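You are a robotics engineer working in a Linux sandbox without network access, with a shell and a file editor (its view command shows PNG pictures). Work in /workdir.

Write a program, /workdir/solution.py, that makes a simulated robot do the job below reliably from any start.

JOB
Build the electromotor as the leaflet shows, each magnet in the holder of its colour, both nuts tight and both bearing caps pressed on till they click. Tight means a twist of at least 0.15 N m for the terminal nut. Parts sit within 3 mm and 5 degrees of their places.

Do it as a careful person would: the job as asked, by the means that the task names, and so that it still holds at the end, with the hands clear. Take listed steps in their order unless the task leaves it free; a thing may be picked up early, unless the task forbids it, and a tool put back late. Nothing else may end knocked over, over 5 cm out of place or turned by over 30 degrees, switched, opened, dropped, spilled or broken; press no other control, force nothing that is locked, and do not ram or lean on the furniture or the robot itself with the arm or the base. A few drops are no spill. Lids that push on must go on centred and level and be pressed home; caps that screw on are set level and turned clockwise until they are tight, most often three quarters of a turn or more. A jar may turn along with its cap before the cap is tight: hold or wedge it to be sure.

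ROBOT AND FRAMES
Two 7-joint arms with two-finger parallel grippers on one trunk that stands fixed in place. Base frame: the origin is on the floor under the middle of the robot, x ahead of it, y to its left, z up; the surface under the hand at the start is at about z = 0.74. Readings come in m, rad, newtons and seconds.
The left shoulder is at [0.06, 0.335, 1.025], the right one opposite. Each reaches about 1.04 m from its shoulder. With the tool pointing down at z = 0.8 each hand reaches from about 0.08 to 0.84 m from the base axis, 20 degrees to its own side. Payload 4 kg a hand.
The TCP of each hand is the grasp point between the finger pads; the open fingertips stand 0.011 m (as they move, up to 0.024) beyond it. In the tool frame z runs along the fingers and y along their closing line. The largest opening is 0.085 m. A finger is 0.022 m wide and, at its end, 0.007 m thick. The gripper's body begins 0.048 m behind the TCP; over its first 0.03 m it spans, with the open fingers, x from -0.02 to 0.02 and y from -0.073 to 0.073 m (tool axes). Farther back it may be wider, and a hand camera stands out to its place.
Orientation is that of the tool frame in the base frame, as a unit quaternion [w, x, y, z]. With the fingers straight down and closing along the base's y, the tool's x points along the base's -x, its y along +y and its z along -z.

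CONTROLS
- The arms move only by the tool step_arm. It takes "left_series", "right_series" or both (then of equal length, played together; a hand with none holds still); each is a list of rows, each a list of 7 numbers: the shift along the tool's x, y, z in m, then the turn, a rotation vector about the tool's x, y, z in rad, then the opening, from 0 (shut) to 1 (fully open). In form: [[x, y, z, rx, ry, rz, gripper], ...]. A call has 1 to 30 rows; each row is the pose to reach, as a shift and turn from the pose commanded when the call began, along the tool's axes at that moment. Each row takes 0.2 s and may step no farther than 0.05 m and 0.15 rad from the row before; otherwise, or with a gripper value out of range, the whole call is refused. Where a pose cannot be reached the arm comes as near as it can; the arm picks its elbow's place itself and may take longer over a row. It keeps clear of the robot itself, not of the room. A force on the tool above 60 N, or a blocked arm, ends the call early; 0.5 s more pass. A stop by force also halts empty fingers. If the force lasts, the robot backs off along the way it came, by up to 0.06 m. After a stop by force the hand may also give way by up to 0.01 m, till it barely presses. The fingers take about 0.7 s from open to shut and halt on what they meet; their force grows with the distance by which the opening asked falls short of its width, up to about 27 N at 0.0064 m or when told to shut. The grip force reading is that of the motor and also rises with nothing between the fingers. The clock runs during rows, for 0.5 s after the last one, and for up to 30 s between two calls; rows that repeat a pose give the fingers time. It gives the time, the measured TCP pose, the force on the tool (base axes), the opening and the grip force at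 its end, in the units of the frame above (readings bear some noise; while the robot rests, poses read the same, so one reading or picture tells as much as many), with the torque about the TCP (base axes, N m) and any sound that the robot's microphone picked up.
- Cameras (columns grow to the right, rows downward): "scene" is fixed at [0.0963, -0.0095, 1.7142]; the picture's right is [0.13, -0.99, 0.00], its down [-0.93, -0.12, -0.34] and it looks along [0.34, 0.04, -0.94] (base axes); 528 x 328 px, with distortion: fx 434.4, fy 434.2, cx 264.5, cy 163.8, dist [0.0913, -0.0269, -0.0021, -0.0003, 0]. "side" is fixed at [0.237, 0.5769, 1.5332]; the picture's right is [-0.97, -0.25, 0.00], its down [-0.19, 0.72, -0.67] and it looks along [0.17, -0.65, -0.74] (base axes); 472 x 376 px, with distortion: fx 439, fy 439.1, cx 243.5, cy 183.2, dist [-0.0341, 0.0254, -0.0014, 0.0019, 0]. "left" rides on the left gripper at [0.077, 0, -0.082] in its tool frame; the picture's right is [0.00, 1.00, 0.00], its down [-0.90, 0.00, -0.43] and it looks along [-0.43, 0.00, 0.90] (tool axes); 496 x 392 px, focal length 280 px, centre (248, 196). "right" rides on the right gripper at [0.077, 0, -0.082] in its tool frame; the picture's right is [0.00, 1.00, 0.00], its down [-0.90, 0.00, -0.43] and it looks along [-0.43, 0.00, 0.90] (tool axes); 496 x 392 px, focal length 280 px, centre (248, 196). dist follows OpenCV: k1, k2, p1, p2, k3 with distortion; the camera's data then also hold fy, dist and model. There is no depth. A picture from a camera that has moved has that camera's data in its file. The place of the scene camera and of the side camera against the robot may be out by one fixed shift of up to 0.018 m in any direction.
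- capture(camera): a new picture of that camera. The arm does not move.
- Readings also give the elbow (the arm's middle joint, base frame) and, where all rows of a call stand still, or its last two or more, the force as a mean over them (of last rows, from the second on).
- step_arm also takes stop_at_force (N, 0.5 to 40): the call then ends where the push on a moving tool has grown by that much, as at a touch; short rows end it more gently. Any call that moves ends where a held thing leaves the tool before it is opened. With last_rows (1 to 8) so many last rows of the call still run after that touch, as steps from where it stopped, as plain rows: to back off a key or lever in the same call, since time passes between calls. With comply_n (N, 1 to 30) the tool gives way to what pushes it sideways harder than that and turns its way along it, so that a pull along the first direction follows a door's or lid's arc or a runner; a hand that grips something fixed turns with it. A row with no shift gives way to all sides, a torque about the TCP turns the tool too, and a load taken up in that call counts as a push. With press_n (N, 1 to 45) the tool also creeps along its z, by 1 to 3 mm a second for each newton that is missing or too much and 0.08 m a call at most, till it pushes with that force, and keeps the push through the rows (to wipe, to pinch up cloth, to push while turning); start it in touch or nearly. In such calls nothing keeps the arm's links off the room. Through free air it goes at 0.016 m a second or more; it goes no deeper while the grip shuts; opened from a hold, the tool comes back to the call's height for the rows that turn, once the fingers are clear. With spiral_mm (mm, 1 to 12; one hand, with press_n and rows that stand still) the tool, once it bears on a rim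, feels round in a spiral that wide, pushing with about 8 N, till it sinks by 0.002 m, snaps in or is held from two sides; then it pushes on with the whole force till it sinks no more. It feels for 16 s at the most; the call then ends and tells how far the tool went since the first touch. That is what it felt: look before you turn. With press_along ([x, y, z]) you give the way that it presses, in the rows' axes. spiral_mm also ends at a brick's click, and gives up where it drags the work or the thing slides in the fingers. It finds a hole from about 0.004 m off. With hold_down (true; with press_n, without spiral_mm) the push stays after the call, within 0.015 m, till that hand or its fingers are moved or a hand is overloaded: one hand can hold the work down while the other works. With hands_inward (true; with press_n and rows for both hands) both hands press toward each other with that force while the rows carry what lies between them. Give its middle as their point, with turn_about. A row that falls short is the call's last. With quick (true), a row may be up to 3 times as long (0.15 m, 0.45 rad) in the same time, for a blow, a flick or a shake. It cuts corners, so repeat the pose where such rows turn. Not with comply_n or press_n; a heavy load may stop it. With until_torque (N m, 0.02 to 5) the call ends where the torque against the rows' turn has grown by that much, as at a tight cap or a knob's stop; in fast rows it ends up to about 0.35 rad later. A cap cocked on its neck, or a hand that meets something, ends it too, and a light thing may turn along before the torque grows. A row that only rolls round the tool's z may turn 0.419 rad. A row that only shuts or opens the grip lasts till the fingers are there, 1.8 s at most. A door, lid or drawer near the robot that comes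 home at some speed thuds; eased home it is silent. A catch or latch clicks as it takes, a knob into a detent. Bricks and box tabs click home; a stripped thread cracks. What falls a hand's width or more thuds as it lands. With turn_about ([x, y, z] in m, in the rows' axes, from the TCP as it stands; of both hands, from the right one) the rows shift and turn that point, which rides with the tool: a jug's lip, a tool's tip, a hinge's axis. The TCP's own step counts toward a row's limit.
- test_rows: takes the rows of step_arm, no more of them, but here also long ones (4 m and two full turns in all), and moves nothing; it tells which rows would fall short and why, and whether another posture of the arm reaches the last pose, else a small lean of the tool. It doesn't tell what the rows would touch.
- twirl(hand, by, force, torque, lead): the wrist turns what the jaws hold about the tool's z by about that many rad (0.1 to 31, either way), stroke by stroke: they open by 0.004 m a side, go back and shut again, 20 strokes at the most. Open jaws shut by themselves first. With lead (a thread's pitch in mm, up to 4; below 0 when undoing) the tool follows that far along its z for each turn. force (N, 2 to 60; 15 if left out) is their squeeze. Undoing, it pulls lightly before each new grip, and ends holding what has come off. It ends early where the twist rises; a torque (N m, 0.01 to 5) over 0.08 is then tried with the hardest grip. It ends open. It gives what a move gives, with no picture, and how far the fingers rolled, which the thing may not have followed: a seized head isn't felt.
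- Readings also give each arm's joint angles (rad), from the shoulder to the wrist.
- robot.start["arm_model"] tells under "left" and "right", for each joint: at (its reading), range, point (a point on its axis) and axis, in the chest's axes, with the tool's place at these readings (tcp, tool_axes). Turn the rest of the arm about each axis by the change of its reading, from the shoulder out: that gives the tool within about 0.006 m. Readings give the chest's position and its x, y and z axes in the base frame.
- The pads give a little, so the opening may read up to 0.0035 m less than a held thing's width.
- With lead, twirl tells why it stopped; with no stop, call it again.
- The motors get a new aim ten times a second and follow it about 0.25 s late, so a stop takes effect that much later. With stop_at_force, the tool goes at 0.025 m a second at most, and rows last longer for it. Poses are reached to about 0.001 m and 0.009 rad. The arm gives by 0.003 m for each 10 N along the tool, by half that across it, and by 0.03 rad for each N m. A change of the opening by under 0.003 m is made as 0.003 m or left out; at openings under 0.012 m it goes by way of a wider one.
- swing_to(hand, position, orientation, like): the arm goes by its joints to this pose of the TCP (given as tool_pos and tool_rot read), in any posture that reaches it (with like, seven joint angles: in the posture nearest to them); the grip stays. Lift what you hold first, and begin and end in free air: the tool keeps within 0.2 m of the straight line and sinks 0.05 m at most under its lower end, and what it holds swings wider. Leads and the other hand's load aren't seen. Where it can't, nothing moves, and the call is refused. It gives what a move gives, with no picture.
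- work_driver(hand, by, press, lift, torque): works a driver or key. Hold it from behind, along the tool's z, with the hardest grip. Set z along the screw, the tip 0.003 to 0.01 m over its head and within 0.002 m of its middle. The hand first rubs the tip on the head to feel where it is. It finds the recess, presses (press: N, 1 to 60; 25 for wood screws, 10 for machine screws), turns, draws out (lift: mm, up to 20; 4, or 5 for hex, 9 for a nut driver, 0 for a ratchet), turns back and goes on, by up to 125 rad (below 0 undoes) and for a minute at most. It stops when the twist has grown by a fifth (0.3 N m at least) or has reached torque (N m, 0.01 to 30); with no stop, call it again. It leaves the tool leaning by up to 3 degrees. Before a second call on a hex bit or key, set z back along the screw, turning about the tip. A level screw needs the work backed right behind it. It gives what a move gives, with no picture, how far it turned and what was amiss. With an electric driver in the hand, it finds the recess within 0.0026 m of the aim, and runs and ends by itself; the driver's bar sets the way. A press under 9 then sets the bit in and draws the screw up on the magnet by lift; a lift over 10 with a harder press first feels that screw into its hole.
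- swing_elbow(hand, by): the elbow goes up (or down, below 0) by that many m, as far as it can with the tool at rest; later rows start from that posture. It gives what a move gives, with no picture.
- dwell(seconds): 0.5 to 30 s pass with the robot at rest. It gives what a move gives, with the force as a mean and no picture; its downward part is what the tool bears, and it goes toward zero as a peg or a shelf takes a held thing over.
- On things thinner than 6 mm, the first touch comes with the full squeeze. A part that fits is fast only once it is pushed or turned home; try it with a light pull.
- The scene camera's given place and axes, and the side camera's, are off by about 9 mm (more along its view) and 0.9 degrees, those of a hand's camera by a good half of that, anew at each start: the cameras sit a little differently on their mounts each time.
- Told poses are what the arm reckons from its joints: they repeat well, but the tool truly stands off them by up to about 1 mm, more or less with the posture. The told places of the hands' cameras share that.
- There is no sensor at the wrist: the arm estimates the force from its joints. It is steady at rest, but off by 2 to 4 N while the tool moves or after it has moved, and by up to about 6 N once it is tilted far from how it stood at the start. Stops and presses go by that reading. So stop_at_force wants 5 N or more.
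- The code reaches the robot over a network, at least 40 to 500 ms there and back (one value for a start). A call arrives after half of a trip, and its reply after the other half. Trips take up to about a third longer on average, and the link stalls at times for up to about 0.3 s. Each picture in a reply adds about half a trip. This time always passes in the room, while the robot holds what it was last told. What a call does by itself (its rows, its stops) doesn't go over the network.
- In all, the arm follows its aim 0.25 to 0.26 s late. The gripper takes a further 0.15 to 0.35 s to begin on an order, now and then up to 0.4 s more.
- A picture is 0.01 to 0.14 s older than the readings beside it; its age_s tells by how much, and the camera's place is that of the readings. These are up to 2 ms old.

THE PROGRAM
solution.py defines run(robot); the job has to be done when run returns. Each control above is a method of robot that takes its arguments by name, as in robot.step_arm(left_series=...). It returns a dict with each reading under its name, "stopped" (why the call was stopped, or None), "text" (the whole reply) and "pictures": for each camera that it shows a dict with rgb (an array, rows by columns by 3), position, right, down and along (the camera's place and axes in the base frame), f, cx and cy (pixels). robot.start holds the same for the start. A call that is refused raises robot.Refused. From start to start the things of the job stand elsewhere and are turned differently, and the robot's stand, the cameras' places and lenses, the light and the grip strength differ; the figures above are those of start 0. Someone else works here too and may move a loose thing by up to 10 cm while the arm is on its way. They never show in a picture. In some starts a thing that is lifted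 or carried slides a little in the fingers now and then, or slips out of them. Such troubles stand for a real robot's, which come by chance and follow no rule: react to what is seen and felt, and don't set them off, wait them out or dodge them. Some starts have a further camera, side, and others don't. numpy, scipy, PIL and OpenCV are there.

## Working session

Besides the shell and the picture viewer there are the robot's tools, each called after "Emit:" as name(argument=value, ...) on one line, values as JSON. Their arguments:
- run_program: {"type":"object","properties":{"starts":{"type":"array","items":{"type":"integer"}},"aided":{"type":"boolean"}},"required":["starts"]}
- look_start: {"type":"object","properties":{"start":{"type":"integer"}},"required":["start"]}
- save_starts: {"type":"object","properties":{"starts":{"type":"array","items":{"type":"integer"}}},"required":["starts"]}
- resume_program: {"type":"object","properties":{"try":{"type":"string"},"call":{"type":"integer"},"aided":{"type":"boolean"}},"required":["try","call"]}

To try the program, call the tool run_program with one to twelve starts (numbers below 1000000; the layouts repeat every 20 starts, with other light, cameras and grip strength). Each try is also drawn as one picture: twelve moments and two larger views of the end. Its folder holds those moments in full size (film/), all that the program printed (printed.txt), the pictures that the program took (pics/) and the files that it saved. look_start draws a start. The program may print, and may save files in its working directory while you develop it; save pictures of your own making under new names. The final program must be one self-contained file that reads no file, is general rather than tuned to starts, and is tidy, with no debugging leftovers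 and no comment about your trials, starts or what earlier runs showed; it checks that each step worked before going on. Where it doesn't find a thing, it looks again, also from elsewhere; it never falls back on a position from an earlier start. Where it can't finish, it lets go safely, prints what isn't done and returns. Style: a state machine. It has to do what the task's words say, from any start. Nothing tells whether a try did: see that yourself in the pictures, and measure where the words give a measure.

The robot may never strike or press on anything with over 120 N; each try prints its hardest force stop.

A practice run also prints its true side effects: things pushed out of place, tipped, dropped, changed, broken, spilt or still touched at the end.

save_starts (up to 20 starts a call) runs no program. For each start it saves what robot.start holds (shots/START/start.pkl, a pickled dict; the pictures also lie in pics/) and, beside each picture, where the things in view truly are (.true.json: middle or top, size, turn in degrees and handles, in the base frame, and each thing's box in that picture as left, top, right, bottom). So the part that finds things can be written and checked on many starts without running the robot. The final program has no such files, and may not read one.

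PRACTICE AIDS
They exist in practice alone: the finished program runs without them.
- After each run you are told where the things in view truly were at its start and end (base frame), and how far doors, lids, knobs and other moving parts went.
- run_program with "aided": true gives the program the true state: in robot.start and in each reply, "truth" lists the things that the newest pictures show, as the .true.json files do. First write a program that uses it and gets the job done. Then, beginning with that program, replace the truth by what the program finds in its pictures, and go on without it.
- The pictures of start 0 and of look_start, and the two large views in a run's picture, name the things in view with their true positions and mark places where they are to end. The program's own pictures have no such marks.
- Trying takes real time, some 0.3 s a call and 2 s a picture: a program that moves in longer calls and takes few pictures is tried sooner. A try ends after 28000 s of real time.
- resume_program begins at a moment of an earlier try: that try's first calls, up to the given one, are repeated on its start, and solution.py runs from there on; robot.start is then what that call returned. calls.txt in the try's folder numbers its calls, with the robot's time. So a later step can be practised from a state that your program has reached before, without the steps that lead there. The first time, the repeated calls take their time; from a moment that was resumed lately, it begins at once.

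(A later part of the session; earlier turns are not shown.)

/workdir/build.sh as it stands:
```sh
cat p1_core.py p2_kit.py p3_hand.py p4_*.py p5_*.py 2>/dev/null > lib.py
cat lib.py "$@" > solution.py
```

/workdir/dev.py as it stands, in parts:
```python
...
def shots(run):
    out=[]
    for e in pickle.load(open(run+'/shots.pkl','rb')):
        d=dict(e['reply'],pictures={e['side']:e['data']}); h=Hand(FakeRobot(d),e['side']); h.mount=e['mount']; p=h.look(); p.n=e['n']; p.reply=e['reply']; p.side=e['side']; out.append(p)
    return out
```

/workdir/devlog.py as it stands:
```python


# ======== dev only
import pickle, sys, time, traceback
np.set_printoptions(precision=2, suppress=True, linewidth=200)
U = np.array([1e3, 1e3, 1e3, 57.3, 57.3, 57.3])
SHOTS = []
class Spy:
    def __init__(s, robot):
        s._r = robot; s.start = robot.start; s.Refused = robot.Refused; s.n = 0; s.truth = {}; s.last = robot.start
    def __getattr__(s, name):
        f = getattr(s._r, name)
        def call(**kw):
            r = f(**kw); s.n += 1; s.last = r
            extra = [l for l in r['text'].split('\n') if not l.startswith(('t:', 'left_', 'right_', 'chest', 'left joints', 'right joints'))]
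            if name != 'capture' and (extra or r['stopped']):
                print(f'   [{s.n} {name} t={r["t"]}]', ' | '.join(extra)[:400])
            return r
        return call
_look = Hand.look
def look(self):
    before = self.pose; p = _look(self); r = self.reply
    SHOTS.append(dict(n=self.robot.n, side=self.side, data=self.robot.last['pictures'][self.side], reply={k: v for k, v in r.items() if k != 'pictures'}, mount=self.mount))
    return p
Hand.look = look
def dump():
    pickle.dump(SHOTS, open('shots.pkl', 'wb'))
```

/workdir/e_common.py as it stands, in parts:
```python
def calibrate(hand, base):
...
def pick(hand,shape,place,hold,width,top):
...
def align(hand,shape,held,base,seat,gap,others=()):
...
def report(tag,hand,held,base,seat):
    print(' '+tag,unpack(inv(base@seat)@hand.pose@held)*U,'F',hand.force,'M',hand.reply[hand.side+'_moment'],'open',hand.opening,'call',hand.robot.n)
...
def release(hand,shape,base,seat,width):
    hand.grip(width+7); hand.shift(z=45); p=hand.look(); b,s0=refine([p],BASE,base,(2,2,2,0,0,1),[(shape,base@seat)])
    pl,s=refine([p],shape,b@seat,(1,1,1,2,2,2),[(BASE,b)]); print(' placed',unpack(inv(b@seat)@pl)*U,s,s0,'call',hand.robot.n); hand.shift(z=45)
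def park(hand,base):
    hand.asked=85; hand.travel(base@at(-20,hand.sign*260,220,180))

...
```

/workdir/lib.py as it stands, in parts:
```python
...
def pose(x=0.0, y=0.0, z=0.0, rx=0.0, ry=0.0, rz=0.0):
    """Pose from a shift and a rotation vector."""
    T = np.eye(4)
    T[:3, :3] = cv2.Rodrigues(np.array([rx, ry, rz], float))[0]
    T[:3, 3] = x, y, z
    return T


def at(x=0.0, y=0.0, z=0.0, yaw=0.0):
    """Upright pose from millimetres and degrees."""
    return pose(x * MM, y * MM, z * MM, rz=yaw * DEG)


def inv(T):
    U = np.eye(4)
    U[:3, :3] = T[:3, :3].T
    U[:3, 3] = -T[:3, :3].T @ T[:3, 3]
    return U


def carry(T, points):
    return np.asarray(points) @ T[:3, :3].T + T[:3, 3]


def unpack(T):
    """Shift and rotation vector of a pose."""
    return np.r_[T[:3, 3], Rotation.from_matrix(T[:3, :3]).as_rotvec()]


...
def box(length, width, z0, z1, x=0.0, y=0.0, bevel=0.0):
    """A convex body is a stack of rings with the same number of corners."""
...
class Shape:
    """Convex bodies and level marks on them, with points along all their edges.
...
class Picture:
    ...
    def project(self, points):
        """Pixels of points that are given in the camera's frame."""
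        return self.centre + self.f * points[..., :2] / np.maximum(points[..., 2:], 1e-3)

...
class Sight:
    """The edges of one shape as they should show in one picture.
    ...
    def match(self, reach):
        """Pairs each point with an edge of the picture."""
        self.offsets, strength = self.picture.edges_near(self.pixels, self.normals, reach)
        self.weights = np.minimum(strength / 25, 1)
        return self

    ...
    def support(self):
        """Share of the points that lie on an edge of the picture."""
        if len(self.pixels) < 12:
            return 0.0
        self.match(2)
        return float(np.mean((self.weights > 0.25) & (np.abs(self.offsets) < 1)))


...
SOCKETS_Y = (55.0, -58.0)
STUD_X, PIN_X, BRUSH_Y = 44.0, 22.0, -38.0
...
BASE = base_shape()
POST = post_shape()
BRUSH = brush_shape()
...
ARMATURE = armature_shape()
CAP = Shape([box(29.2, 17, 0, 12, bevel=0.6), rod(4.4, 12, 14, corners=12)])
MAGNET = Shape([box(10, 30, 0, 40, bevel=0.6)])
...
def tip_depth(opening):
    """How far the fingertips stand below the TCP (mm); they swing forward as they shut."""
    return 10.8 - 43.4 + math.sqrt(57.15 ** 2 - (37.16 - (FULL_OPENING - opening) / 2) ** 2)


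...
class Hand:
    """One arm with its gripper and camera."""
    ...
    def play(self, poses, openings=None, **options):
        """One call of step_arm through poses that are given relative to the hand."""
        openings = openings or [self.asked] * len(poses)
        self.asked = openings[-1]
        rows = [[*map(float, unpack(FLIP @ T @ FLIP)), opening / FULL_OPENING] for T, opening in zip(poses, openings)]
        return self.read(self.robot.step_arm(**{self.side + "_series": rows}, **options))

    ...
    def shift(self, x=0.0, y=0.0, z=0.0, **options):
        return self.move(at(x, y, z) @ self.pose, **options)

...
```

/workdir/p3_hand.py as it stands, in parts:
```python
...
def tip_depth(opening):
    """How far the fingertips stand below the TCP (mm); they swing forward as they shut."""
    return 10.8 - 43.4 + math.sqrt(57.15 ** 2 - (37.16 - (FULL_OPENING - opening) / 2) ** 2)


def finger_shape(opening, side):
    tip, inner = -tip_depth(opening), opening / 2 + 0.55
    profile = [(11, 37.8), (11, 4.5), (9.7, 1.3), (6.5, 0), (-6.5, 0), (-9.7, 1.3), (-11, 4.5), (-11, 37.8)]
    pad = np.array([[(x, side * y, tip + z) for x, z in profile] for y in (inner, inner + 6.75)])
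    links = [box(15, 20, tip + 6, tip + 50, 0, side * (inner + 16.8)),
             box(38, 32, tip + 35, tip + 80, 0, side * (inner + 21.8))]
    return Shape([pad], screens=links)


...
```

```bash
cd /workdir && head -22 runs/011_start0/printed.txt | cut -c1-260
```

```text
back [-0.11 -0.58 28.01 -0.03 -0.06 20.05] F [-0.8 -1.4 -0.5] M [0.27, -0.12, -0.08] o 29.6 0.0 t 473.7 call 2
   [3 twirl t=485.8] fingers rolled: 0.035 | strokes: 2 | stopped: the twist at the wrist rose to the torque asked for
twirl 0.16 [-0.51 -0.27 27.81 -0.03 -0.06 16.34] F [-2.9 -2.3 -0.3] M [0.35, -0.43, -0.05] o 35.1 0.1 t 485.8 call 3
[([0.376, -0.003, 0.8], -118.0), ([0.395, -0.23, 0.772], -90.0)]
back [ 0.29 -0.68 27.71 -0.03 -0.06 20.41] F [-1.2  0.2 -1. ] M [-0.03, -0.14, 0.01] o 29.3 0.0 t 489.2 call 6
   [7 twirl t=501.3] fingers rolled: 0.035 | strokes: 2 | stopped: the twist at the wrist rose to the torque asked for
twirl 0.2 [-0.21 -0.48 27.61 -0.14 -0.06 15.98] F [-1.1 -0.3 -0.3] M [0.12, -0.11, -0.08] o 35.1 0.0 t 501.3 call 7
[([0.376, -0.003, 0.8], -118.0), ([0.395, -0.23, 0.772], -90.0)]
back [ 0.19 -0.38 28.72 -0.15 -0.06 20.28] F [-0.9 -0.6 -2.2] M [0.15, -0.12, 0.03] o 29.3 0.0 t 504.7 call 10
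   [11 twirl t=516.6] fingers rolled: 0.035 | strokes: 2 | stopped: the twist at the wrist rose to the torque asked for
twirl 0.25 [-0.11 -0.48 28.61 -0.03 -0.06 15.53] F [-1.3 -1.9  0.6] M [0.24, -0.12, -0.15] o 35.1 0.2 t 516.6 call 11
[([0.376, -0.003, 0.8], -118.0), ([0.395, -0.23, 0.772], -90.0)]
back [-0.21 -0.18 28.02 -0.03 -0.06 20.17] F [-2.  -0.4 -0.1] M [0.04, -0.38, 0.02] o 29.3 0.1 t 520.0 call 14
   [15 twirl t=532.0] fingers rolled: 0.035 | strokes: 2 | stopped: the twist at the wrist rose to the torque asked for
twirl 0.3 [-0.01 -0.48 28.21 -0.03 -0.17 11.72] F [ 0.6 -0.9 -1.6] M [0.24, 0.06, 0.0] o 35.1 0.1 t 532.0 call 15
[([0.376, -0.003, 0.8], -120.0), ([0.395, -0.23, 0.772], -90.0)]
back [-0.61  0.23 28.02 -0.03 -0.18 19.83] F [-1.9 -1.4  1.5] M [0.1, -0.24, -0.06] o 29.3 0.0 t 535.6 call 18
   [19 twirl t=543.5] fingers rolled: 0.995 | strokes: 1
twirl 0.4 [  0.09   0.12  28.12  -0.25   0.22 -36.93] F [ 0.3 -0.7 -1.6] M [0.15, 0.03, -0.19] o 35.7 0.0 t 543.5 call 19
[([0.376, -0.003, 0.8], -121.0), ([0.395, -0.23, 0.772], -90.0)]
t: 543.5
left_tool_pos: [0.4005, 0.2944, 0.986]
```

```bash
cd /workdir && cat > e7.py <<'EOF'
def main(robot):
    L,R=Hand(robot,'left'),Hand(robot,'right')
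    R.mount=pose(-0.0837, 0.00077, 0.07309, 1.95971, 1.97393, 0.44576); BR=pose(0.42023, 0.03526, 0.76598, 0.00161, -0.00078, 0.00796)
    R.asked=R.opening; R.shift(z=80)
    others=[(POST,BR@at(0,y,16)) for y in SOCKETS_Y]+[(BRUSH,BR@at(-30.45,BRUSH_Y,16)),(BRUSH,BR@at(30.45,BRUSH_Y,16,180))]
    seat=at(0,0,54)
    held=pick(R,ARMATURE,BR@at(90,-208,22),at(0,10,17,-90),38,19)
    held,BR=align(R,ARMATURE,held,BR,seat,22,others)
    R.shift(z=-26,stop_at_force=6,pace=3); report('in',R,held,BR,seat); R.look()
    R.play([np.eye(4)]*8,press_n=8); report('pressed',R,held,BR,seat); R.look()
    R.play([np.eye(4)]*8,press_n=14); report('pressed',R,held,BR,seat); R.look()
    release(R,ARMATURE,BR,seat,38); R.look()
    park(R,BR); BL=calibrate(L,BR)
    print('L',repr(unpack(L.mount).round(5).tolist()),'B',repr(unpack(BL).round(5).tolist()))
    others=[(POST,BL@at(0,y,16)) for y in SOCKETS_Y]+[(BRUSH,BL@at(-30.45,BRUSH_Y,16)),(BRUSH,BL@at(30.45,BRUSH_Y,16,180)),(ARMATURE,BL@at(0,0,54))]
    seat=at(0,55,56)
    held=pick(L,CAP,BL@at(-10,170),at(0,0,27,90),29,14)
    held,BL=align(L,CAP,held,BL,seat,13,others)
    L.shift(z=-18,stop_at_force=6,pace=3); report('in',L,held,BL,seat); L.look()
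    for f in (6,10,15,20,26):
        L.play([np.eye(4)]*8,press_n=f); report(f'pressed {f}',L,held,BL,seat)
    L.look()
    release(L,CAP,BL,seat,29)
EOF
sh build.sh devlog.py e_common.py e7.py; tail -2 runs/011_start0/calls.txt
```

```text
281 543.5 s twirl
282 543.9 s capture
```

Emit:
resume_program(try="011_start0", call=282, aided=true)

```text
start 0: the program ran to its end; ended at 688 s after 95 calls; force stops 0; side effects: none; picture: runs/012_start0/film.png
truly, at the start (base frame, m): bearing post middle [0.34, 0.27, 0.789], turned -90.0 degrees; bearing post middle [0.34, 0.205, 0.789], turned -90.0 degrees; wound armature middle [0.51, -0.173, 0.787], turned 0.0 degrees; red magnet block middle [0.49, 0.275, 0.785], turned -90.0 degrees; blue magnet block middle [0.49, 0.2, 0.785], turned -90.0 degrees; brush holder middle [0.394, -0.115, 0.79], turned -90.0 degrees; brush holder middle [0.394, -0.17, 0.79], turned -90.0 degrees; bearing cap middle [0.41, 0.27, 0.772], turned -90.0 degrees; bearing cap middle [0.41, 0.205, 0.772], turned -90.0 degrees; terminal nut middle [0.33, -0.23, 0.772], turned -90.0 degrees; terminal nut middle [0.395, -0.23, 0.772], turned -90.0 degrees; electromotor leaflet middle [0.727, -0.065, 0.873], turned -97.0 degrees; motor base middle [0.42, 0.035, 0.786], turned -90.0 degrees; electromotor board middle [0.425, 0.025, 0.765], turned -90.0 degrees
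truly, at the end (base frame, m): bearing post middle [0.421, 0.09, 0.805], turned -90.0 degrees; bearing post middle [0.42, -0.023, 0.805], turned -90.0 degrees; wound armature middle [0.421, 0.037, 0.819], turned 0.0 degrees; red magnet block middle [0.49, 0.275, 0.785], turned -90.0 degrees; blue magnet block middle [0.49, 0.2, 0.785], turned -90.0 degrees; brush holder middle [0.39, -0.003, 0.806], turned -90.0 degrees; brush holder middle [0.451, -0.004, 0.806], turned 89.0 degrees; bearing cap middle [0.41, 0.27, 0.772], turned -90.0 degrees; bearing cap middle [0.361, 0.264, 0.772], turned -96.0 degrees; terminal nut middle [0.376, -0.003, 0.8], turned -121.0 degrees; terminal nut middle [0.395, -0.23, 0.772], turned -90.0 degrees; motor base middle [0.42, 0.035, 0.786], turned -90.0 degrees; electromotor board middle [0.425, 0.025, 0.765], turned -90.0 degrees; electromotor leaflet middle [0.727, -0.065, 0.873], turned -97.0 degrees
6   0.41 -0.18  0.31  0.04 -0.58] wrist -26.98631215066177 -41.0337394750597 camoff [-1.18 -0.57 -0.71]
view [ 0.74 -0.87  0.19 -0.02  0.26  0.41] wrist -28.87707287459349 -38.64376278665499 camoff [-0.87 -0.83 -0.6 ]
mount [-1.09  2.84 -6.02 -0.6   0.2  -0.24] [-0.08  0.21  0.05] base [420.4   35.65 766.41   0.03   0.11  -0.05] [0.56, 0.42, 0.46, 0.5, 0.91, 0.67]
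   [420.28  35.71 766.54   0.03   0.11  -0.04]
   [420.35  35.49 766.59   0.03   0.11  -0.04]
   [420.57  35.68 766.45   0.03   0.11  -0.02]
   [420.17  35.78 766.51   0.03   0.11  -0.11]
L [-0.07703, -0.00109, 0.08866, 1.96436, 1.97432, 0.45893] B [0.4204, 0.03565, 0.76641, 0.00049, 0.00185, -0.00082]
 hover [409.89 205.45 766.51   0.03   0.11  -0.21] 0.02040816326530612
 down [ 0.26  0.44 -0.12 -0.27  0.19  0.05] [ 0.2 -0.1  0.5]
 both [409.85 205.38 766.47   0.03   0.11  -0.32] 0.01020408163265306
 shut [409.82 205.42 766.47   0.03   0.11  -0.34] 0.0 0.0 [0.  0.  0.5] 22.4
 held [ -0.26  -0.13 -27.23   0.46   0.03 -90.16]
 lift [-0.5 -1.1  0.2] 0.0
 lifted [-0.76 -0.01 -0.    0.01 -0.29 -0.01] 0.0
 inhand [ 0.48 -0.17  0.    0.06 -0.02  0.07] 0.4
 base [420.54  35.49 766.46   0.03   0.11  -0.14] 0.8345588235294118 err [ 0.57  0.47 13.28  0.22  0.04 -0.09]
 inhand [ 0.21 -0.8   0.    0.29  0.02 -0.01] 0.4864864864864865
 base [420.43  35.58 766.35   0.03   0.11  -0.19] 0.828996282527881 err [ 0.79 -0.93 13.11  0.03  0.01  0.45]
 inhand [ 0.59  0.29  0.   -0.12  0.01  0.03] 0.40540540540540543
 base [420.34  35.55 766.44   0.03   0.11  -0.2 ] 0.8395522388059702 err [ 0.23  0.17 13.21 -0.11  0.02 -0.01]
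   [81 step_arm t=663.9] stopped in row 5 (left hand): the force on the tool changed by as much as was asked; the commanded pose now lies on the row's line, as far along as the tool got
 in [-0.06 -0.29  3.4  -0.01  0.05 -0.03] F [-0.4 -0.2  0.6] M [0.01, 0.0, 0.13] open 0.0 call 81
 pressed 6 [ 0.04 -0.29  3.3  -0.01  0.05 -0.03] F [-1.6  0.8  5.9] M [0.06, 0.03, 0.12] open 0.0 call 84
 pressed 10 [ 0.04 -0.39  3.3  -0.01  0.05 -0.03] F [-2.6  1.6 10.3] M [0.07, 0.07, 0.12] open 0.0 call 85
 pressed 15 [ 0.04 -0.39  3.2  -0.01  0.05 -0.03] F [-4.   2.5 16.3] M [0.12, 0.12, 0.12] open 0.0 call 86
 pressed 20 [ 0.07 -0.43  3.11 -0.09 -0.03 -0.03] F [-4.8  3.2 20.4] M [0.14, 0.17, 0.13] open 0.0 call 87
 pressed 26 [ 0.11 -0.56  2.91 -0.17 -0.11 -0.03] F [-6.1  2.9 25.8] M [0.16, 0.18, 0.1] open 0.0 call 88
 placed [-0.11 -0.22 -0.16  0.15  0.39 -0.47] 0.30612244897959184 0.6254826254826255 call 94
```

```bash
cd /workdir && cat runs/012_start0/printed.txt | cut -c1-260
```

```text
 hover [ 510.13 -174.93  787.71    0.09   -0.04    0.06] 0.7266187050359713
 down [-0.15 -0.41 -0.23 -0.04  0.23  0.11] [-3.2 -1.5  1.2]
 both [ 510.28 -174.13  788.87    0.09   -0.04    0.08] 0.7273072167266187
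 shut [ 510.35 -174.    788.87    0.09   -0.04    0.05] 0.66015625 37.699999999999996 [-2.2 -2.4  1. ] 26.3
 held [  9.3    0.21 -15.78  -0.2   -0.18  89.89]
 lift [-0.3 -0.7 -4.2] 37.699999999999996
 lifted [0.01 0.22 0.2  0.22 0.64 0.04] 0.75
 inhand [0.03 0.16 0.   0.29 0.07 0.03] 0.7265625
 base [420.3   35.16 766.19   0.09  -0.04  -0.3 ] 0.8909657320872274 err [ 0.51 -0.19 22.38  0.25  0.07  0.91]
 inhand [0.01 0.04 0.   0.07 0.12 0.02] 0.73046875
 base [420.39  35.14 766.21   0.09  -0.04  -0.3 ] 0.9116719242902208 err [ 0.46 -0.12 21.76  0.32  0.22  0.46]
 inhand [ 0.   -0.   -0.    0.03  0.12 -0.  ] 0.7421875
 base [420.36  34.99 766.1    0.09  -0.04  -0.27] 0.9022082018927445 err [-0.26  0.28 22.15 -0.14 -0.21 -0.18]
   [27 step_arm t=584.6] stopped in row 6 (right hand): the force on the tool changed by as much as was asked; the commanded pose now lies on the row's line, as far along as the tool got
 in [-0.31  0.25 10.06 -0.19  0.29 -0.21] F [-1.7 -0.6 -3.8] M [0.11, -0.24, -0.14] open 37.699999999999996 call 27
 pressed [ 0.33  1.13  0.21  0.14  0.13 -0.12] F [-2.5  1.   5.4] M [-0.09, -0.12, -0.03] open 37.699999999999996 call 30
 pressed [ 0.58  1.43  0.11  0.14 -0.03 -0.12] F [-2.8 -0.2 12. ] M [-0.17, -0.13, -0.01] open 37.699999999999996 call 33
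 placed [ 0.38  1.09  1.12 -0.16  0.61 -0.39] 0.7841726618705036 0.8611111111111112 call 39
view [-0.37 -0.05  0.02  0.06 -0.02  0.13] wrist 47.326313877805994 49.341894685868745 camoff [-1.14 -0.84 -0.95]
view [ 0.3   0.17  0.27  0.08 -0.04  0.11] wrist 50.42028597151244 52.27013816540105 camoff [-1.04 -0.81 -0.72]
view [-0.6   0.41 -0.18  0.31  0.04 -0.58] wrist -26.98631215066177 -41.0337394750597 camoff [-1.18 -0.57 -0.71]
view [ 0.74 -0.87  0.19 -0.02  0.26  0.41] wrist -28.87707287459349 -38.64376278665499 camoff [-0.87 -0.83 -0.6 ]
mount [-1.09  2.84 -6.02 -0.6   0.2  -0.24] [-0.08  0.21  0.05] base [420.4   35.65 766.41   0.03   0.11  -0.05] [0.56, 0.42, 0.46, 0.5, 0.91, 0.67]
   [420.28  35.71 766.54   0.03   0.11  -0.04]
   [420.35  35.49 766.59   0.03   0.11  -0.04]
   [420.57  35.68 766.45   0.03   0.11  -0.02]
   [420.17  35.78 766.51   0.03   0.11  -0.11]
L [-0.07703, -0.00109, 0.08866, 1.96436, 1.97432, 0.45893] B [0.4204, 0.03565, 0.76641, 0.00049, 0.00185, -0.00082]
 hover [409.89 205.45 766.51   0.03   0.11  -0.21] 0.02040816326530612
 down [ 0.26  0.44 -0.12 -0.27  0.19  0.05] [ 0.2 -0.1  0.5]
 both [409.85 205.38 766.47   0.03   0.11  -0.32] 0.01020408163265306
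 shut [409.82 205.42 766.47   0.03   0.11  -0.34] 0.0 0.0 [0.  0.  0.5] 22.4
 held [ -0.26  -0.13 -27.23   0.46   0.03 -90.16]
 lift [-0.5 -1.1  0.2] 0.0
 lifted [-0.76 -0.01 -0.    0.01 -0.29 -0.01] 0.0
 inhand [ 0.48 -0.17  0.    0.06 -0.02  0.07] 0.4
 base [420.54  35.49 766.46   0.03   0.11  -0.14] 0.8345588235294118 err [ 0.57  0.47 13.28  0.22  0.04 -0.09]
 inhand [ 0.21 -0.8   0.    0.29  0.02 -0.01] 0.4864864864864865
 base [420.43  35.58 766.35   0.03   0.11  -0.19] 0.828996282527881 err [ 0.79 -0.93 13.11  0.03  0.01  0.45]
 inhand [ 0.59  0.29  0.   -0.12  0.01  0.03] 0.40540540540540543
 base [420.34  35.55 766.44   0.03   0.11  -0.2 ] 0.8395522388059702 err [ 0.23  0.17 13.21 -0.11  0.02 -0.01]
   [81 step_arm t=663.9] stopped in row 5 (left hand): the force on the tool changed by as much as was asked; the commanded pose now lies on the row's line, as far along as the tool got
 in [-0.06 -0.29  3.4  -0.01  0.05 -0.03] F [-0.4 -0.2  0.6] M [0.01, 0.0, 0.13] open 0.0 call 81
 pressed 6 [ 0.04 -0.29  3.3  -0.01  0.05 -0.03] F [-1.6  0.8  5.9] M [0.06, 0.03, 0.12] open 0.0 call 84
 pressed 10 [ 0.04 -0.39  3.3  -0.01  0.05 -0.03] F [-2.6  1.6 10.3] M [0.07, 0.07, 0.12] open 0.0 call 85
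 pressed 15 [ 0.04 -0.39  3.2  -0.01  0.05 -0.03] F [-4.   2.5 16.3] M [0.12, 0.12, 0.12] open 0.0 call 86
 pressed 20 [ 0.07 -0.43  3.11 -0.09 -0.03 -0.03] F [-4.8  3.2 20.4] M [0.14, 0.17, 0.13] open 0.0 call 87
 pressed 26 [ 0.11 -0.56  2.91 -0.17 -0.11 -0.03] F [-6.1  2.9 25.8] M [0.16, 0.18, 0.1] open 0.0 call 88
 placed [-0.11 -0.22 -0.16  0.15  0.39 -0.47] 0.30612244897959184 0.6254826254826255 call 94
```

```bash
cd /workdir && sh build.sh devlog.py e_common.py e7.py && cat > g6.py <<'EOF'
from dev import *
import lib
P=shots('runs/005_start0')
def fshape(opening,side,g):
    tip, inner = -tip_depth(opening)-g[0], opening / 2 + g[1]
    w=11+g[3]
    profile = [(w, 37.8), (w, 4.5), (w-1.3, 1.3), (w-4.5, 0), (4.5-w, 0), (1.3-w, 1.3), (-w, 4.5), (-w, 37.8)]
    pad = np.array([[(x, side * y, tip + z) for x, z in profile] for y in (inner, inner + g[2])])
    links = [box(15, 20, tip + 6, tip + 50, 0, side * (inner + 16.8)),box(38, 32, tip + 35, tip + 80, 0, side * (inner + 21.8))]
    return Shape([pad], screens=links)
for side in ('left','right'):
    ps=[p for p in P if p.side==side]; m0=inv(ps[-1].hand)@ps[-1].camera
    cal=ps[:4]; fing=[ps[0],ps[4],ps[11],ps[7]]
    B=at(420,35.3,765)
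    g=np.array([0,.55,6.75,0]); X=np.zeros(12)
    op=lambda p:p.reply[side+'_opening']*1e3
    def terms(X,g):
        m=m0@pose(*X[:6]*1e-3)
        return [(p,BASE,inv(p.hand@m)@B@pose(*X[6:12]*1e-3),[(f,inv(p.hand@m)@T) for f,T in p.fingers]) for p in cal]+[(p,fshape(op(p),s,g),inv(m)) for p in fing for s in (1,-1)]
    for reach in (3,2,1.5,1.5):
        T0=terms(X,g); ss=[Sight(*t).match(reach) for t in T0]
        def res(x):
            out=[]
            for s,t,t0 in zip(ss,terms(x[:12],x[12:]),T0):
                p=s.picture; e=t[1].edges[t0[1].edge[s.index]]; S=t[2]
                a=p.project(carry(S,e[:,0])); b=p.project(carry(S,e[:,1])); q=s.pixels+s.normals*s.offsets[:,None]
                d=(b-a)/np.linalg.norm(b-a,axis=1,keepdims=True); out.append(((q-a)[:,0]*d[:,1]-(q-a)[:,1]*d[:,0])*np.sqrt(s.weights))
            return np.r_[np.concatenate(out),x[:12]*0.05,x[8]*30,x[9:11]*3]
        r=least_squares(res,np.r_[X,g],loss='cauchy',f_scale=.4,max_nfev=6); X,g=r.x[:12],r.x[12:]
    print(side,[op(p) for p in fing],g,X,[round(Sight(*t).support(),2) for t in terms(X,g)])
EOF
python3 g6.py
```

```text
left [85.3, 32.5, 19.099999999999998, 11.9] [ 8.14  0.06  6.65 -0.13] [ 0.07 -3.25  8.32  0.84 -0.37  0.61  0.28  0.64 -7.33  0.05  0.    1.03] [0.91, 0.86, 0.96, 0.91, 0.91, 0.76, 0.94, 0.93, 0.92, 0.91, 0.56, 0.77]
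right [85.3, 36.0, 22.9, 15.9] [ 0.43  0.01  6.65 -0.06] [ 0.05  0.3   1.5   1.77 -0.32  0.48 -0.19 -0.07  0.   -0.02 -1.66  6.05] [0.87, 0.83, 0.87, 0.87, 0.89, 0.64, 0.91, 0.69, 0.91, 0.86, 0.27, 0.31]
```

```bash
cd /workdir && sed -i 's/return 10.8 - 43.4/return 11.2 - 43.4/; s/opening \/ 2 + 0.55/opening \/ 2/; s/inner + 6.75/inner + 6.65/' p3_hand.py && cat > e7.py <<'EOF'
def main(robot):
    L,R=Hand(robot,'left'),Hand(robot,'right')
    L.asked=85; L.shift(z=40); BL=calibrate(L,at(420,35.5,765))
    print('L',repr(unpack(L.mount).round(5).tolist()),'B',repr(unpack(BL).round(5).tolist()))
    others=[(POST,BL@at(0,y,16)) for y in SOCKETS_Y]+[(BRUSH,BL@at(-30.45,BRUSH_Y,16)),(BRUSH,BL@at(30.45,BRUSH_Y,16,180)),(ARMATURE,BL@at(0,0,54))]
    seat=at(0,55,56)
    held=pick(L,CAP,BL@at(-10,235),at(0,0,27,90),29,14)
    held,BL=align(L,CAP,held,BL,seat,13,others)
    L.shift(z=-18,stop_at_force=6,pace=3); report('in',L,held,BL,seat); L.look()
    for f in (6,10,15,20,26):
        L.play([np.eye(4)]*8,press_n=f); report(f'pressed {f}',L,held,BL,seat)
    L.look()
    release(L,CAP,BL,seat,29)
    for xy,seat in (((70,240),at(-26,10,30)),((70,165),at(26,10,30))):
        s=-1 if seat[0,3]<0 else 1
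        held=pick(L,MAGNET,BL@at(*xy),at(7*s,0,46,180),30,40)
        held,BL=align(L,MAGNET,held,BL,seat,17,others)
        L.shift(z=-22,stop_at_force=6,pace=3); report('in',L,held,BL,seat); L.look()
        for f in (6,10):
            L.play([np.eye(4)]*8,press_n=f); report(f'pressed {f}',L,held,BL,seat)
        release(L,MAGNET,BL,seat,30)
EOF
sh build.sh devlog.py e_common.py e7.py; tail -2 runs/012_start0/calls.txt
```

```text
376 686.4 s capture
377 688.1 s step_arm
```

Emit:
resume_program(try="012_start0", call=377, aided=true)

```text
start 0: the program ran to its end; ended at 870 s after 122 calls; force stops 0; side effects: none; picture: runs/013_start0/film.png
truly, at the start (base frame, m): bearing post middle [0.34, 0.27, 0.789], turned -90.0 degrees; bearing post middle [0.34, 0.205, 0.789], turned -90.0 degrees; wound armature middle [0.51, -0.173, 0.787], turned 0.0 degrees; red magnet block middle [0.49, 0.275, 0.785], turned -90.0 degrees; blue magnet block middle [0.49, 0.2, 0.785], turned -90.0 degrees; brush holder middle [0.394, -0.115, 0.79], turned -90.0 degrees; brush holder middle [0.394, -0.17, 0.79], turned -90.0 degrees; bearing cap middle [0.41, 0.27, 0.772], turned -90.0 degrees; bearing cap middle [0.41, 0.205, 0.772], turned -90.0 degrees; terminal nut middle [0.33, -0.23, 0.772], turned -90.0 degrees; terminal nut middle [0.395, -0.23, 0.772], turned -90.0 degrees; electromotor leaflet middle [0.727, -0.065, 0.873], turned -97.0 degrees; motor base middle [0.42, 0.035, 0.786], turned -90.0 degrees; electromotor board middle [0.425, 0.025, 0.765], turned -90.0 degrees
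truly, at the end (base frame, m): bearing post middle [0.421, 0.09, 0.805], turned -90.0 degrees; bearing post middle [0.42, -0.023, 0.805], turned -90.0 degrees; wound armature middle [0.421, 0.037, 0.819], turned 0.0 degrees; red magnet block middle [0.394, 0.045, 0.815], turned -90.0 degrees; blue magnet block middle [0.447, 0.044, 0.815], turned -90.0 degrees; brush holder middle [0.39, -0.004, 0.806], turned -90.0 degrees; brush holder middle [0.451, -0.004, 0.806], turned 89.0 degrees; bearing cap middle [0.421, 0.09, 0.832], turned -90.0 degrees; bearing cap middle [0.364, 0.263, 0.772], turned -95.0 degrees; terminal nut middle [0.376, -0.003, 0.8], turned -121.0 degrees; terminal nut middle [0.395, -0.23, 0.772], turned -90.0 degrees; motor base middle [0.42, 0.035, 0.786], turned -90.0 degrees; electromotor board middle [0.425, 0.025, 0.765], turned -90.0 degrees; electromotor leaflet middle [0.727, -0.065, 0.873], turned -97.0 degrees
.49 -0.15]
 inhand [ 0.02 -0.04  0.   -0.07 -0.1  -0.03] 0.6931818181818182
 base [420.4   35.77 765.59  -0.07   0.09   0.03] 0.8623376623376623 err [ 0.22  0.01 17.03  0.11  0.01 -0.18]
 inhand [ 0.1  -0.02 -0.   -0.04 -0.16 -0.01] 0.6704545454545454
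 base [420.39  35.78 765.59  -0.07   0.09   0.03] 0.8857142857142857 err [ 0.33 -0.03 17.03  0.07 -0.15 -0.2 ]
   [78 step_arm t=805.1] stopped in row 8 (left hand): the force on the tool changed by as much as was asked; the commanded pose now lies on the row's line, as far along as the tool got
 in [ 0.44 -0.42  0.04  0.06 -0.26 -0.23] F [-1.5 -0.4  0.9] M [-0.02, -0.18, 0.07] open 29.9 call 78
 pressed 6 [ 0.54 -0.62 -0.06  0.06 -0.26 -0.23] F [-2.8  0.9  7. ] M [0.0, -0.19, 0.09] open 29.9 call 81
 pressed 10 [ 0.64 -0.61 -0.04  0.06 -0.37 -0.12] F [-2.2  1.7  8.9] M [0.03, -0.24, 0.1] open 29.9 call 82
 placed [ 0.19 -0.11  0.23  0.4   0.03 -0.25] 0.7611940298507462 0.6642120765832106 call 86
 hover [489.48 200.3  765.27  -0.07   0.09   0.19] 0.7745098039215687
 down [ 0.05 -1.12 -0.56 -0.42  0.09 -0.42] [-0.2 -1.6  0.3]
 both [489.72 200.51 765.47  -0.07   0.09   0.42] 0.7482088989441931
 shut [489.66 201.23 765.47  -0.07   0.09   0.34] 0.5967741935483871 29.9 [-0.1 -2.4  0.7] 26.5
 held [   6.95    0.2   -45.52    0.18    0.53 -179.52]
 lift [-0.5 -0.5 -0.9] 29.9
 lifted [-0.07 -0.02  0.66 -0.1   1.14 -0.01] 1.0
 inhand [-0.36 -0.09  0.    0.03  0.04  0.01] 0.9193548387096774
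 base [420.44  35.17 765.72  -0.07   0.09   0.02] 0.9138461538461539 err [-0.43  0.53 16.93  0.06  0.2   0.23]
 inhand [ 0.08 -0.03  0.   -0.06  0.19 -0.04] 0.8688524590163934
 base [420.41  35.19 765.73  -0.07   0.09   0.06] 0.8953846153846153 err [-0.1   0.11 16.82 -0.02  0.37 -0.31]
 inhand [-0.05 -0.07  0.   -0.01  0.07 -0.06] 0.8166666666666667
 base [420.38  35.07 765.76  -0.07   0.09   0.07] 0.8827160493827161 err [ 0.18  0.03 16.62  0.01 -0.06  0.12]
   [113 step_arm t=855.8] stopped in row 9 (left hand): the force on the tool changed by as much as was asked; the commanded pose now lies on the row's line, as far along as the tool got
 in [-0.03 -0.43 -0.49  0.03 -0.14  0.11] F [-0.7 -1.4  0.7] M [0.19, -0.06, 0.04] open 29.9 call 113
 pressed 6 [-0.02 -0.63 -0.58  0.03 -0.02  0.11] F [-1.7 -0.4  6.2] M [0.24, 0.03, 0.01] open 29.9 call 116
 pressed 10 [-0.01 -0.61 -0.66  0.03  0.09 -0.01] F [-2.4  0.2 10.1] M [0.28, 0.1, -0.01] open 29.9 call 117
 placed [ 0.29 -0.23  0.37  0.07  0.55  0.24] 0.8805970149253731 0.8 call 121
```

```bash
cd /workdir && cat runs/013_start0/printed.txt | cut -c1-260
```

```text
view [-0.08  0.1   0.2   0.06  0.02 -0.16] wrist 50.019215514920866 49.13837385794185 camoff [-0.76 -0.63 -0.83]
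view [ 0.02 -0.2   0.1   0.08  0.02 -0.16] wrist 53.91532852181046 52.04379013139313 camoff [-0.8  -0.63 -0.73]
view [-0.28  0.3  -0.4  -0.11  0.12  0.29] wrist -25.095551426730058 -41.266164320868576 camoff [-1.12 -0.84 -0.66]
view [ 0.22 -0.4  -0.   -0.01  0.26 -0.17] wrist -25.89769233991321 -38.843822716513145 camoff [-0.93 -1.06 -0.35]
mount [-1.15  2.94 -5.07 -0.51  0.22 -0.21] [-0.07  0.    0.09] base [420.26  35.6  765.54  -0.07   0.09  -0.01] [0.64, 0.47, 0.47, 0.63, 0.91, 0.76]
   [420.18  35.57 765.77  -0.07   0.09  -0.05]
   [420.27  35.58 765.6   -0.07   0.09   0.02]
   [420.3   35.54 765.55  -0.07   0.09   0.  ]
   [420.2   35.76 765.24  -0.07   0.09  -0.04]
L [-0.07653, -0.00115, 0.08784, 1.96594, 1.97496, 0.45804] B [0.42026, 0.0356, 0.76554, -0.00125, 0.00161, -0.00019]
 hover [410.03 270.66 765.26  -0.07   0.09  -0.09] 0.9489795918367347
 down [-0.2  -0.03 -0.16 -0.01  0.01  0.41] [-0.4 -1.1  0.7]
 both [409.98 270.8  764.44  -0.07   0.09   0.52] 0.9234693877551021
 shut [410.05 271.05 764.44  -0.07   0.09   0.64] 0.95 28.7 [-1.2 -1.   2. ] 27.0
 held [  0.31   0.07 -28.56   0.    -0.09 -89.61]
 lift [-0.3 -1.8 -0.6] 28.7
 lifted [ 0.02 -0.12  0.13 -0.18 -0.01 -0.07] 0.95
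 inhand [ 0.14 -0.05  0.   -0.28  0.07 -0.09] 0.9833333333333333
 base [420.27  35.35 765.69  -0.07   0.09  -0.11] 0.8195488721804511 err [-0.48  0.44 13.02 -0.32  0.03 -0.2 ]
 inhand [-0.01 -0.02 -0.   -0.22  0.03 -0.02] 0.9833333333333333
 base [420.32  35.35 765.58  -0.07   0.09  -0.1 ] 0.8202247191011236 err [-0.47  0.56 13.13 -0.05  0.13  0.29]
 inhand [-0.02 -0.03  0.   -0.22  0.02 -0.  ] 0.9833333333333333
 base [420.5   35.37 765.63  -0.07   0.09  -0.06] 0.7857142857142857 err [ 0.5  -0.34 12.78 -0.18 -0.08 -0.06]
   [39 step_arm t=744.7] stopped in row 6 (left hand): the force on the tool changed by as much as was asked; the commanded pose now lies on the row's line, as far along as the tool got
 in [ 0.29 -0.45  4.08  0.39 -0.04 -0.05] F [-0.1 -1.2  1.2] M [0.13, 0.02, 0.08] open 28.7 call 39
 pressed 6 [ 0.49 -0.45  3.98  0.39 -0.04 -0.05] F [-0.9 -0.8  4.9] M [0.16, 0.06, 0.07] open 28.7 call 42
 pressed 10 [ 0.53 -0.47  3.88  0.15 -0.12 -0.13] F [-2.1 -0.9 10.8] M [0.16, 0.09, 0.08] open 28.7 call 43
 pressed 15 [ 0.63 -0.57  3.78  0.15 -0.12 -0.13] F [-3.   0.  14.8] M [0.17, 0.11, 0.06] open 28.7 call 44
 pressed 20 [ 0.71 -0.67  3.68  0.15 -0.28 -0.13] F [-4.   0.7 18.9] M [0.19, 0.1, 0.06] open 28.7 call 45
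   [46 step_arm t=759.1] heard: snap
 pressed 26 [ 0.71 -0.46  2.48  0.15 -0.28  0.03] F [-6.   2.1 27.1] M [0.29, 0.1, 0.06] open 28.7 call 46
 placed [ 0.39  0.93  1.31 -0.88 -0.2  -0.35] 0.9285714285714286 0.6733870967741935 call 52
 hover [489.55 275.57 765.22  -0.07   0.09   0.05] 0.6764705882352942
 down [0.13 0.02 0.27 0.27 0.09 0.3 ] [-1.1 -0.9 -0.8]
 both [490.17 275.64 765.63  -0.07   0.09   0.79] 0.7745098039215687
 shut [490.48 275.54 765.63  -0.07   0.09   0.34] 0.6931818181818182 29.9 [-0.9 -0.9  0.3] 27.2
 held [  -7.55   -0.28  -45.78    0.22   -0.43 -179.97]
 lift [-0.1 -1.2 -1. ] 29.9
 lifted [-0.56 -0.11  0.5  -0.24  1.37 -0.05] 0.9888888888888889
 inhand [ 0.28 -0.01  0.   -0.07 -0.5   0.03] 0.6818181818181818
 base [420.47  35.7  765.54  -0.07   0.09   0.  ] 0.8501291989664083 err [-0.09 -0.24 17.25 -0.25 -0.49 -0.15]
 inhand [ 0.02 -0.04  0.   -0.07 -0.1  -0.03] 0.6931818181818182
 base [420.4   35.77 765.59  -0.07   0.09   0.03] 0.8623376623376623 err [ 0.22  0.01 17.03  0.11  0.01 -0.18]
 inhand [ 0.1  -0.02 -0.   -0.04 -0.16 -0.01] 0.6704545454545454
 base [420.39  35.78 765.59  -0.07   0.09   0.03] 0.8857142857142857 err [ 0.33 -0.03 17.03  0.07 -0.15 -0.2 ]
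   [78 step_arm t=805.1] stopped in row 8 (left hand): the force on the tool changed by as much as was asked; the commanded pose now lies on the row's line, as far along as the tool got
 in [ 0.44 -0.42  0.04  0.06 -0.26 -0.23] F [-1.5 -0.4  0.9] M [-0.02, -0.18, 0.07] open 29.9 call 78
 pressed 6 [ 0.54 -0.62 -0.06  0.06 -0.26 -0.23] F [-2.8  0.9  7. ] M [0.0, -0.19, 0.09] open 29.9 call 81
 pressed 10 [ 0.64 -0.61 -0.04  0.06 -0.37 -0.12] F [-2.2  1.7  8.9] M [0.03, -0.24, 0.1] open 29.9 call 82
 placed [ 0.19 -0.11  0.23  0.4   0.03 -0.25] 0.7611940298507462 0.6642120765832106 call 86
 hover [489.48 200.3  765.27  -0.07   0.09   0.19] 0.7745098039215687
 down [ 0.05 -1.12 -0.56 -0.42  0.09 -0.42] [-0.2 -1.6  0.3]
 both [489.72 200.51 765.47  -0.07   0.09   0.42] 0.7482088989441931
 shut [489.66 201.23 765.47  -0.07   0.09   0.34] 0.5967741935483871 29.9 [-0.1 -2.4  0.7] 26.5
 held [   6.95    0.2   -45.52    0.18    0.53 -179.52]
 lift [-0.5 -0.5 -0.9] 29.9
 lifted [-0.07 -0.02  0.66 -0.1   1.14 -0.01] 1.0
 inhand [-0.36 -0.09  0.    0.03  0.04  0.01] 0.9193548387096774
 base [420.44  35.17 765.72  -0.07   0.09   0.02] 0.9138461538461539 err [-0.43  0.53 16.93  0.06  0.2   0.23]
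 inhand [ 0.08 -0.03  0.   -0.06  0.19 -0.04] 0.8688524590163934
 base [420.41  35.19 765.73  -0.07   0.09   0.06] 0.8953846153846153 err [-0.1   0.11 16.82 -0.02  0.37 -0.31]
 inhand [-0.05 -0.07  0.   -0.01  0.07 -0.06] 0.8166666666666667
 base [420.38  35.07 765.76  -0.07   0.09   0.07] 0.8827160493827161 err [ 0.18  0.03 16.62  0.01 -0.06  0.12]
   [113 step_arm t=855.8] stopped in row 9 (left hand): the force on the tool changed by as much as was asked; the commanded pose now lies on the row's line, as far along as the tool got
 in [-0.03 -0.43 -0.49  0.03 -0.14  0.11] F [-0.7 -1.4  0.7] M [0.19, -0.06, 0.04] open 29.9 call 113
 pressed 6 [-0.02 -0.63 -0.58  0.03 -0.02  0.11] F [-1.7 -0.4  6.2] M [0.24, 0.03, 0.01] open 29.9 call 116
 pressed 10 [-0.01 -0.61 -0.66  0.03  0.09 -0.01] F [-2.4  0.2 10.1] M [0.28, 0.1, -0.01] open 29.9 call 117
 placed [ 0.29 -0.23  0.37  0.07  0.55  0.24] 0.8805970149253731 0.8 call 121
```

```bash
cd /workdir
python3 - <<'EOF'
import cv2,numpy as np,pickle,json,glob
ims=[]
for n in range(20):
    d=pickle.load(open(f'shots/{n}/start.pkl','rb'))
    ims.append(cv2.resize(d['pictures']['left' if n%2==0 else 'right']['rgb'][...,::-1],(372,294),interpolation=cv2.INTER_AREA))
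    t=json.load(open(glob.glob(f'shots/{n}/pics/*scene*.true.json')[0]))['things']
    b=[x for x in t if x['name']=='motor base'][0]; l=[x for x in t if 'leaflet' in x['name']][0]
    print(n,b['centre'][:2],np.round(np.subtract(l['centre'],b['centre'])[:2],3),l['yaw'],np.round(d['left_tool_pos'],2),np.round(d['right_tool_pos'],2),'side' in d['pictures'])
cv2.imwrite('v/a.png',np.vstack([np.hstack(ims[i:i+5]) for i in range(0,20,5)]))
EOF
```

```text
0 [0.42, 0.035] [ 0.307 -0.1  ] -97.0 [0.41 0.2  1.11] [ 0.49 -0.23  1.02] TrueTraceback (most recent call last):
  File "<stdin>", line 7, in <module>
IndexError: list index out of range
```

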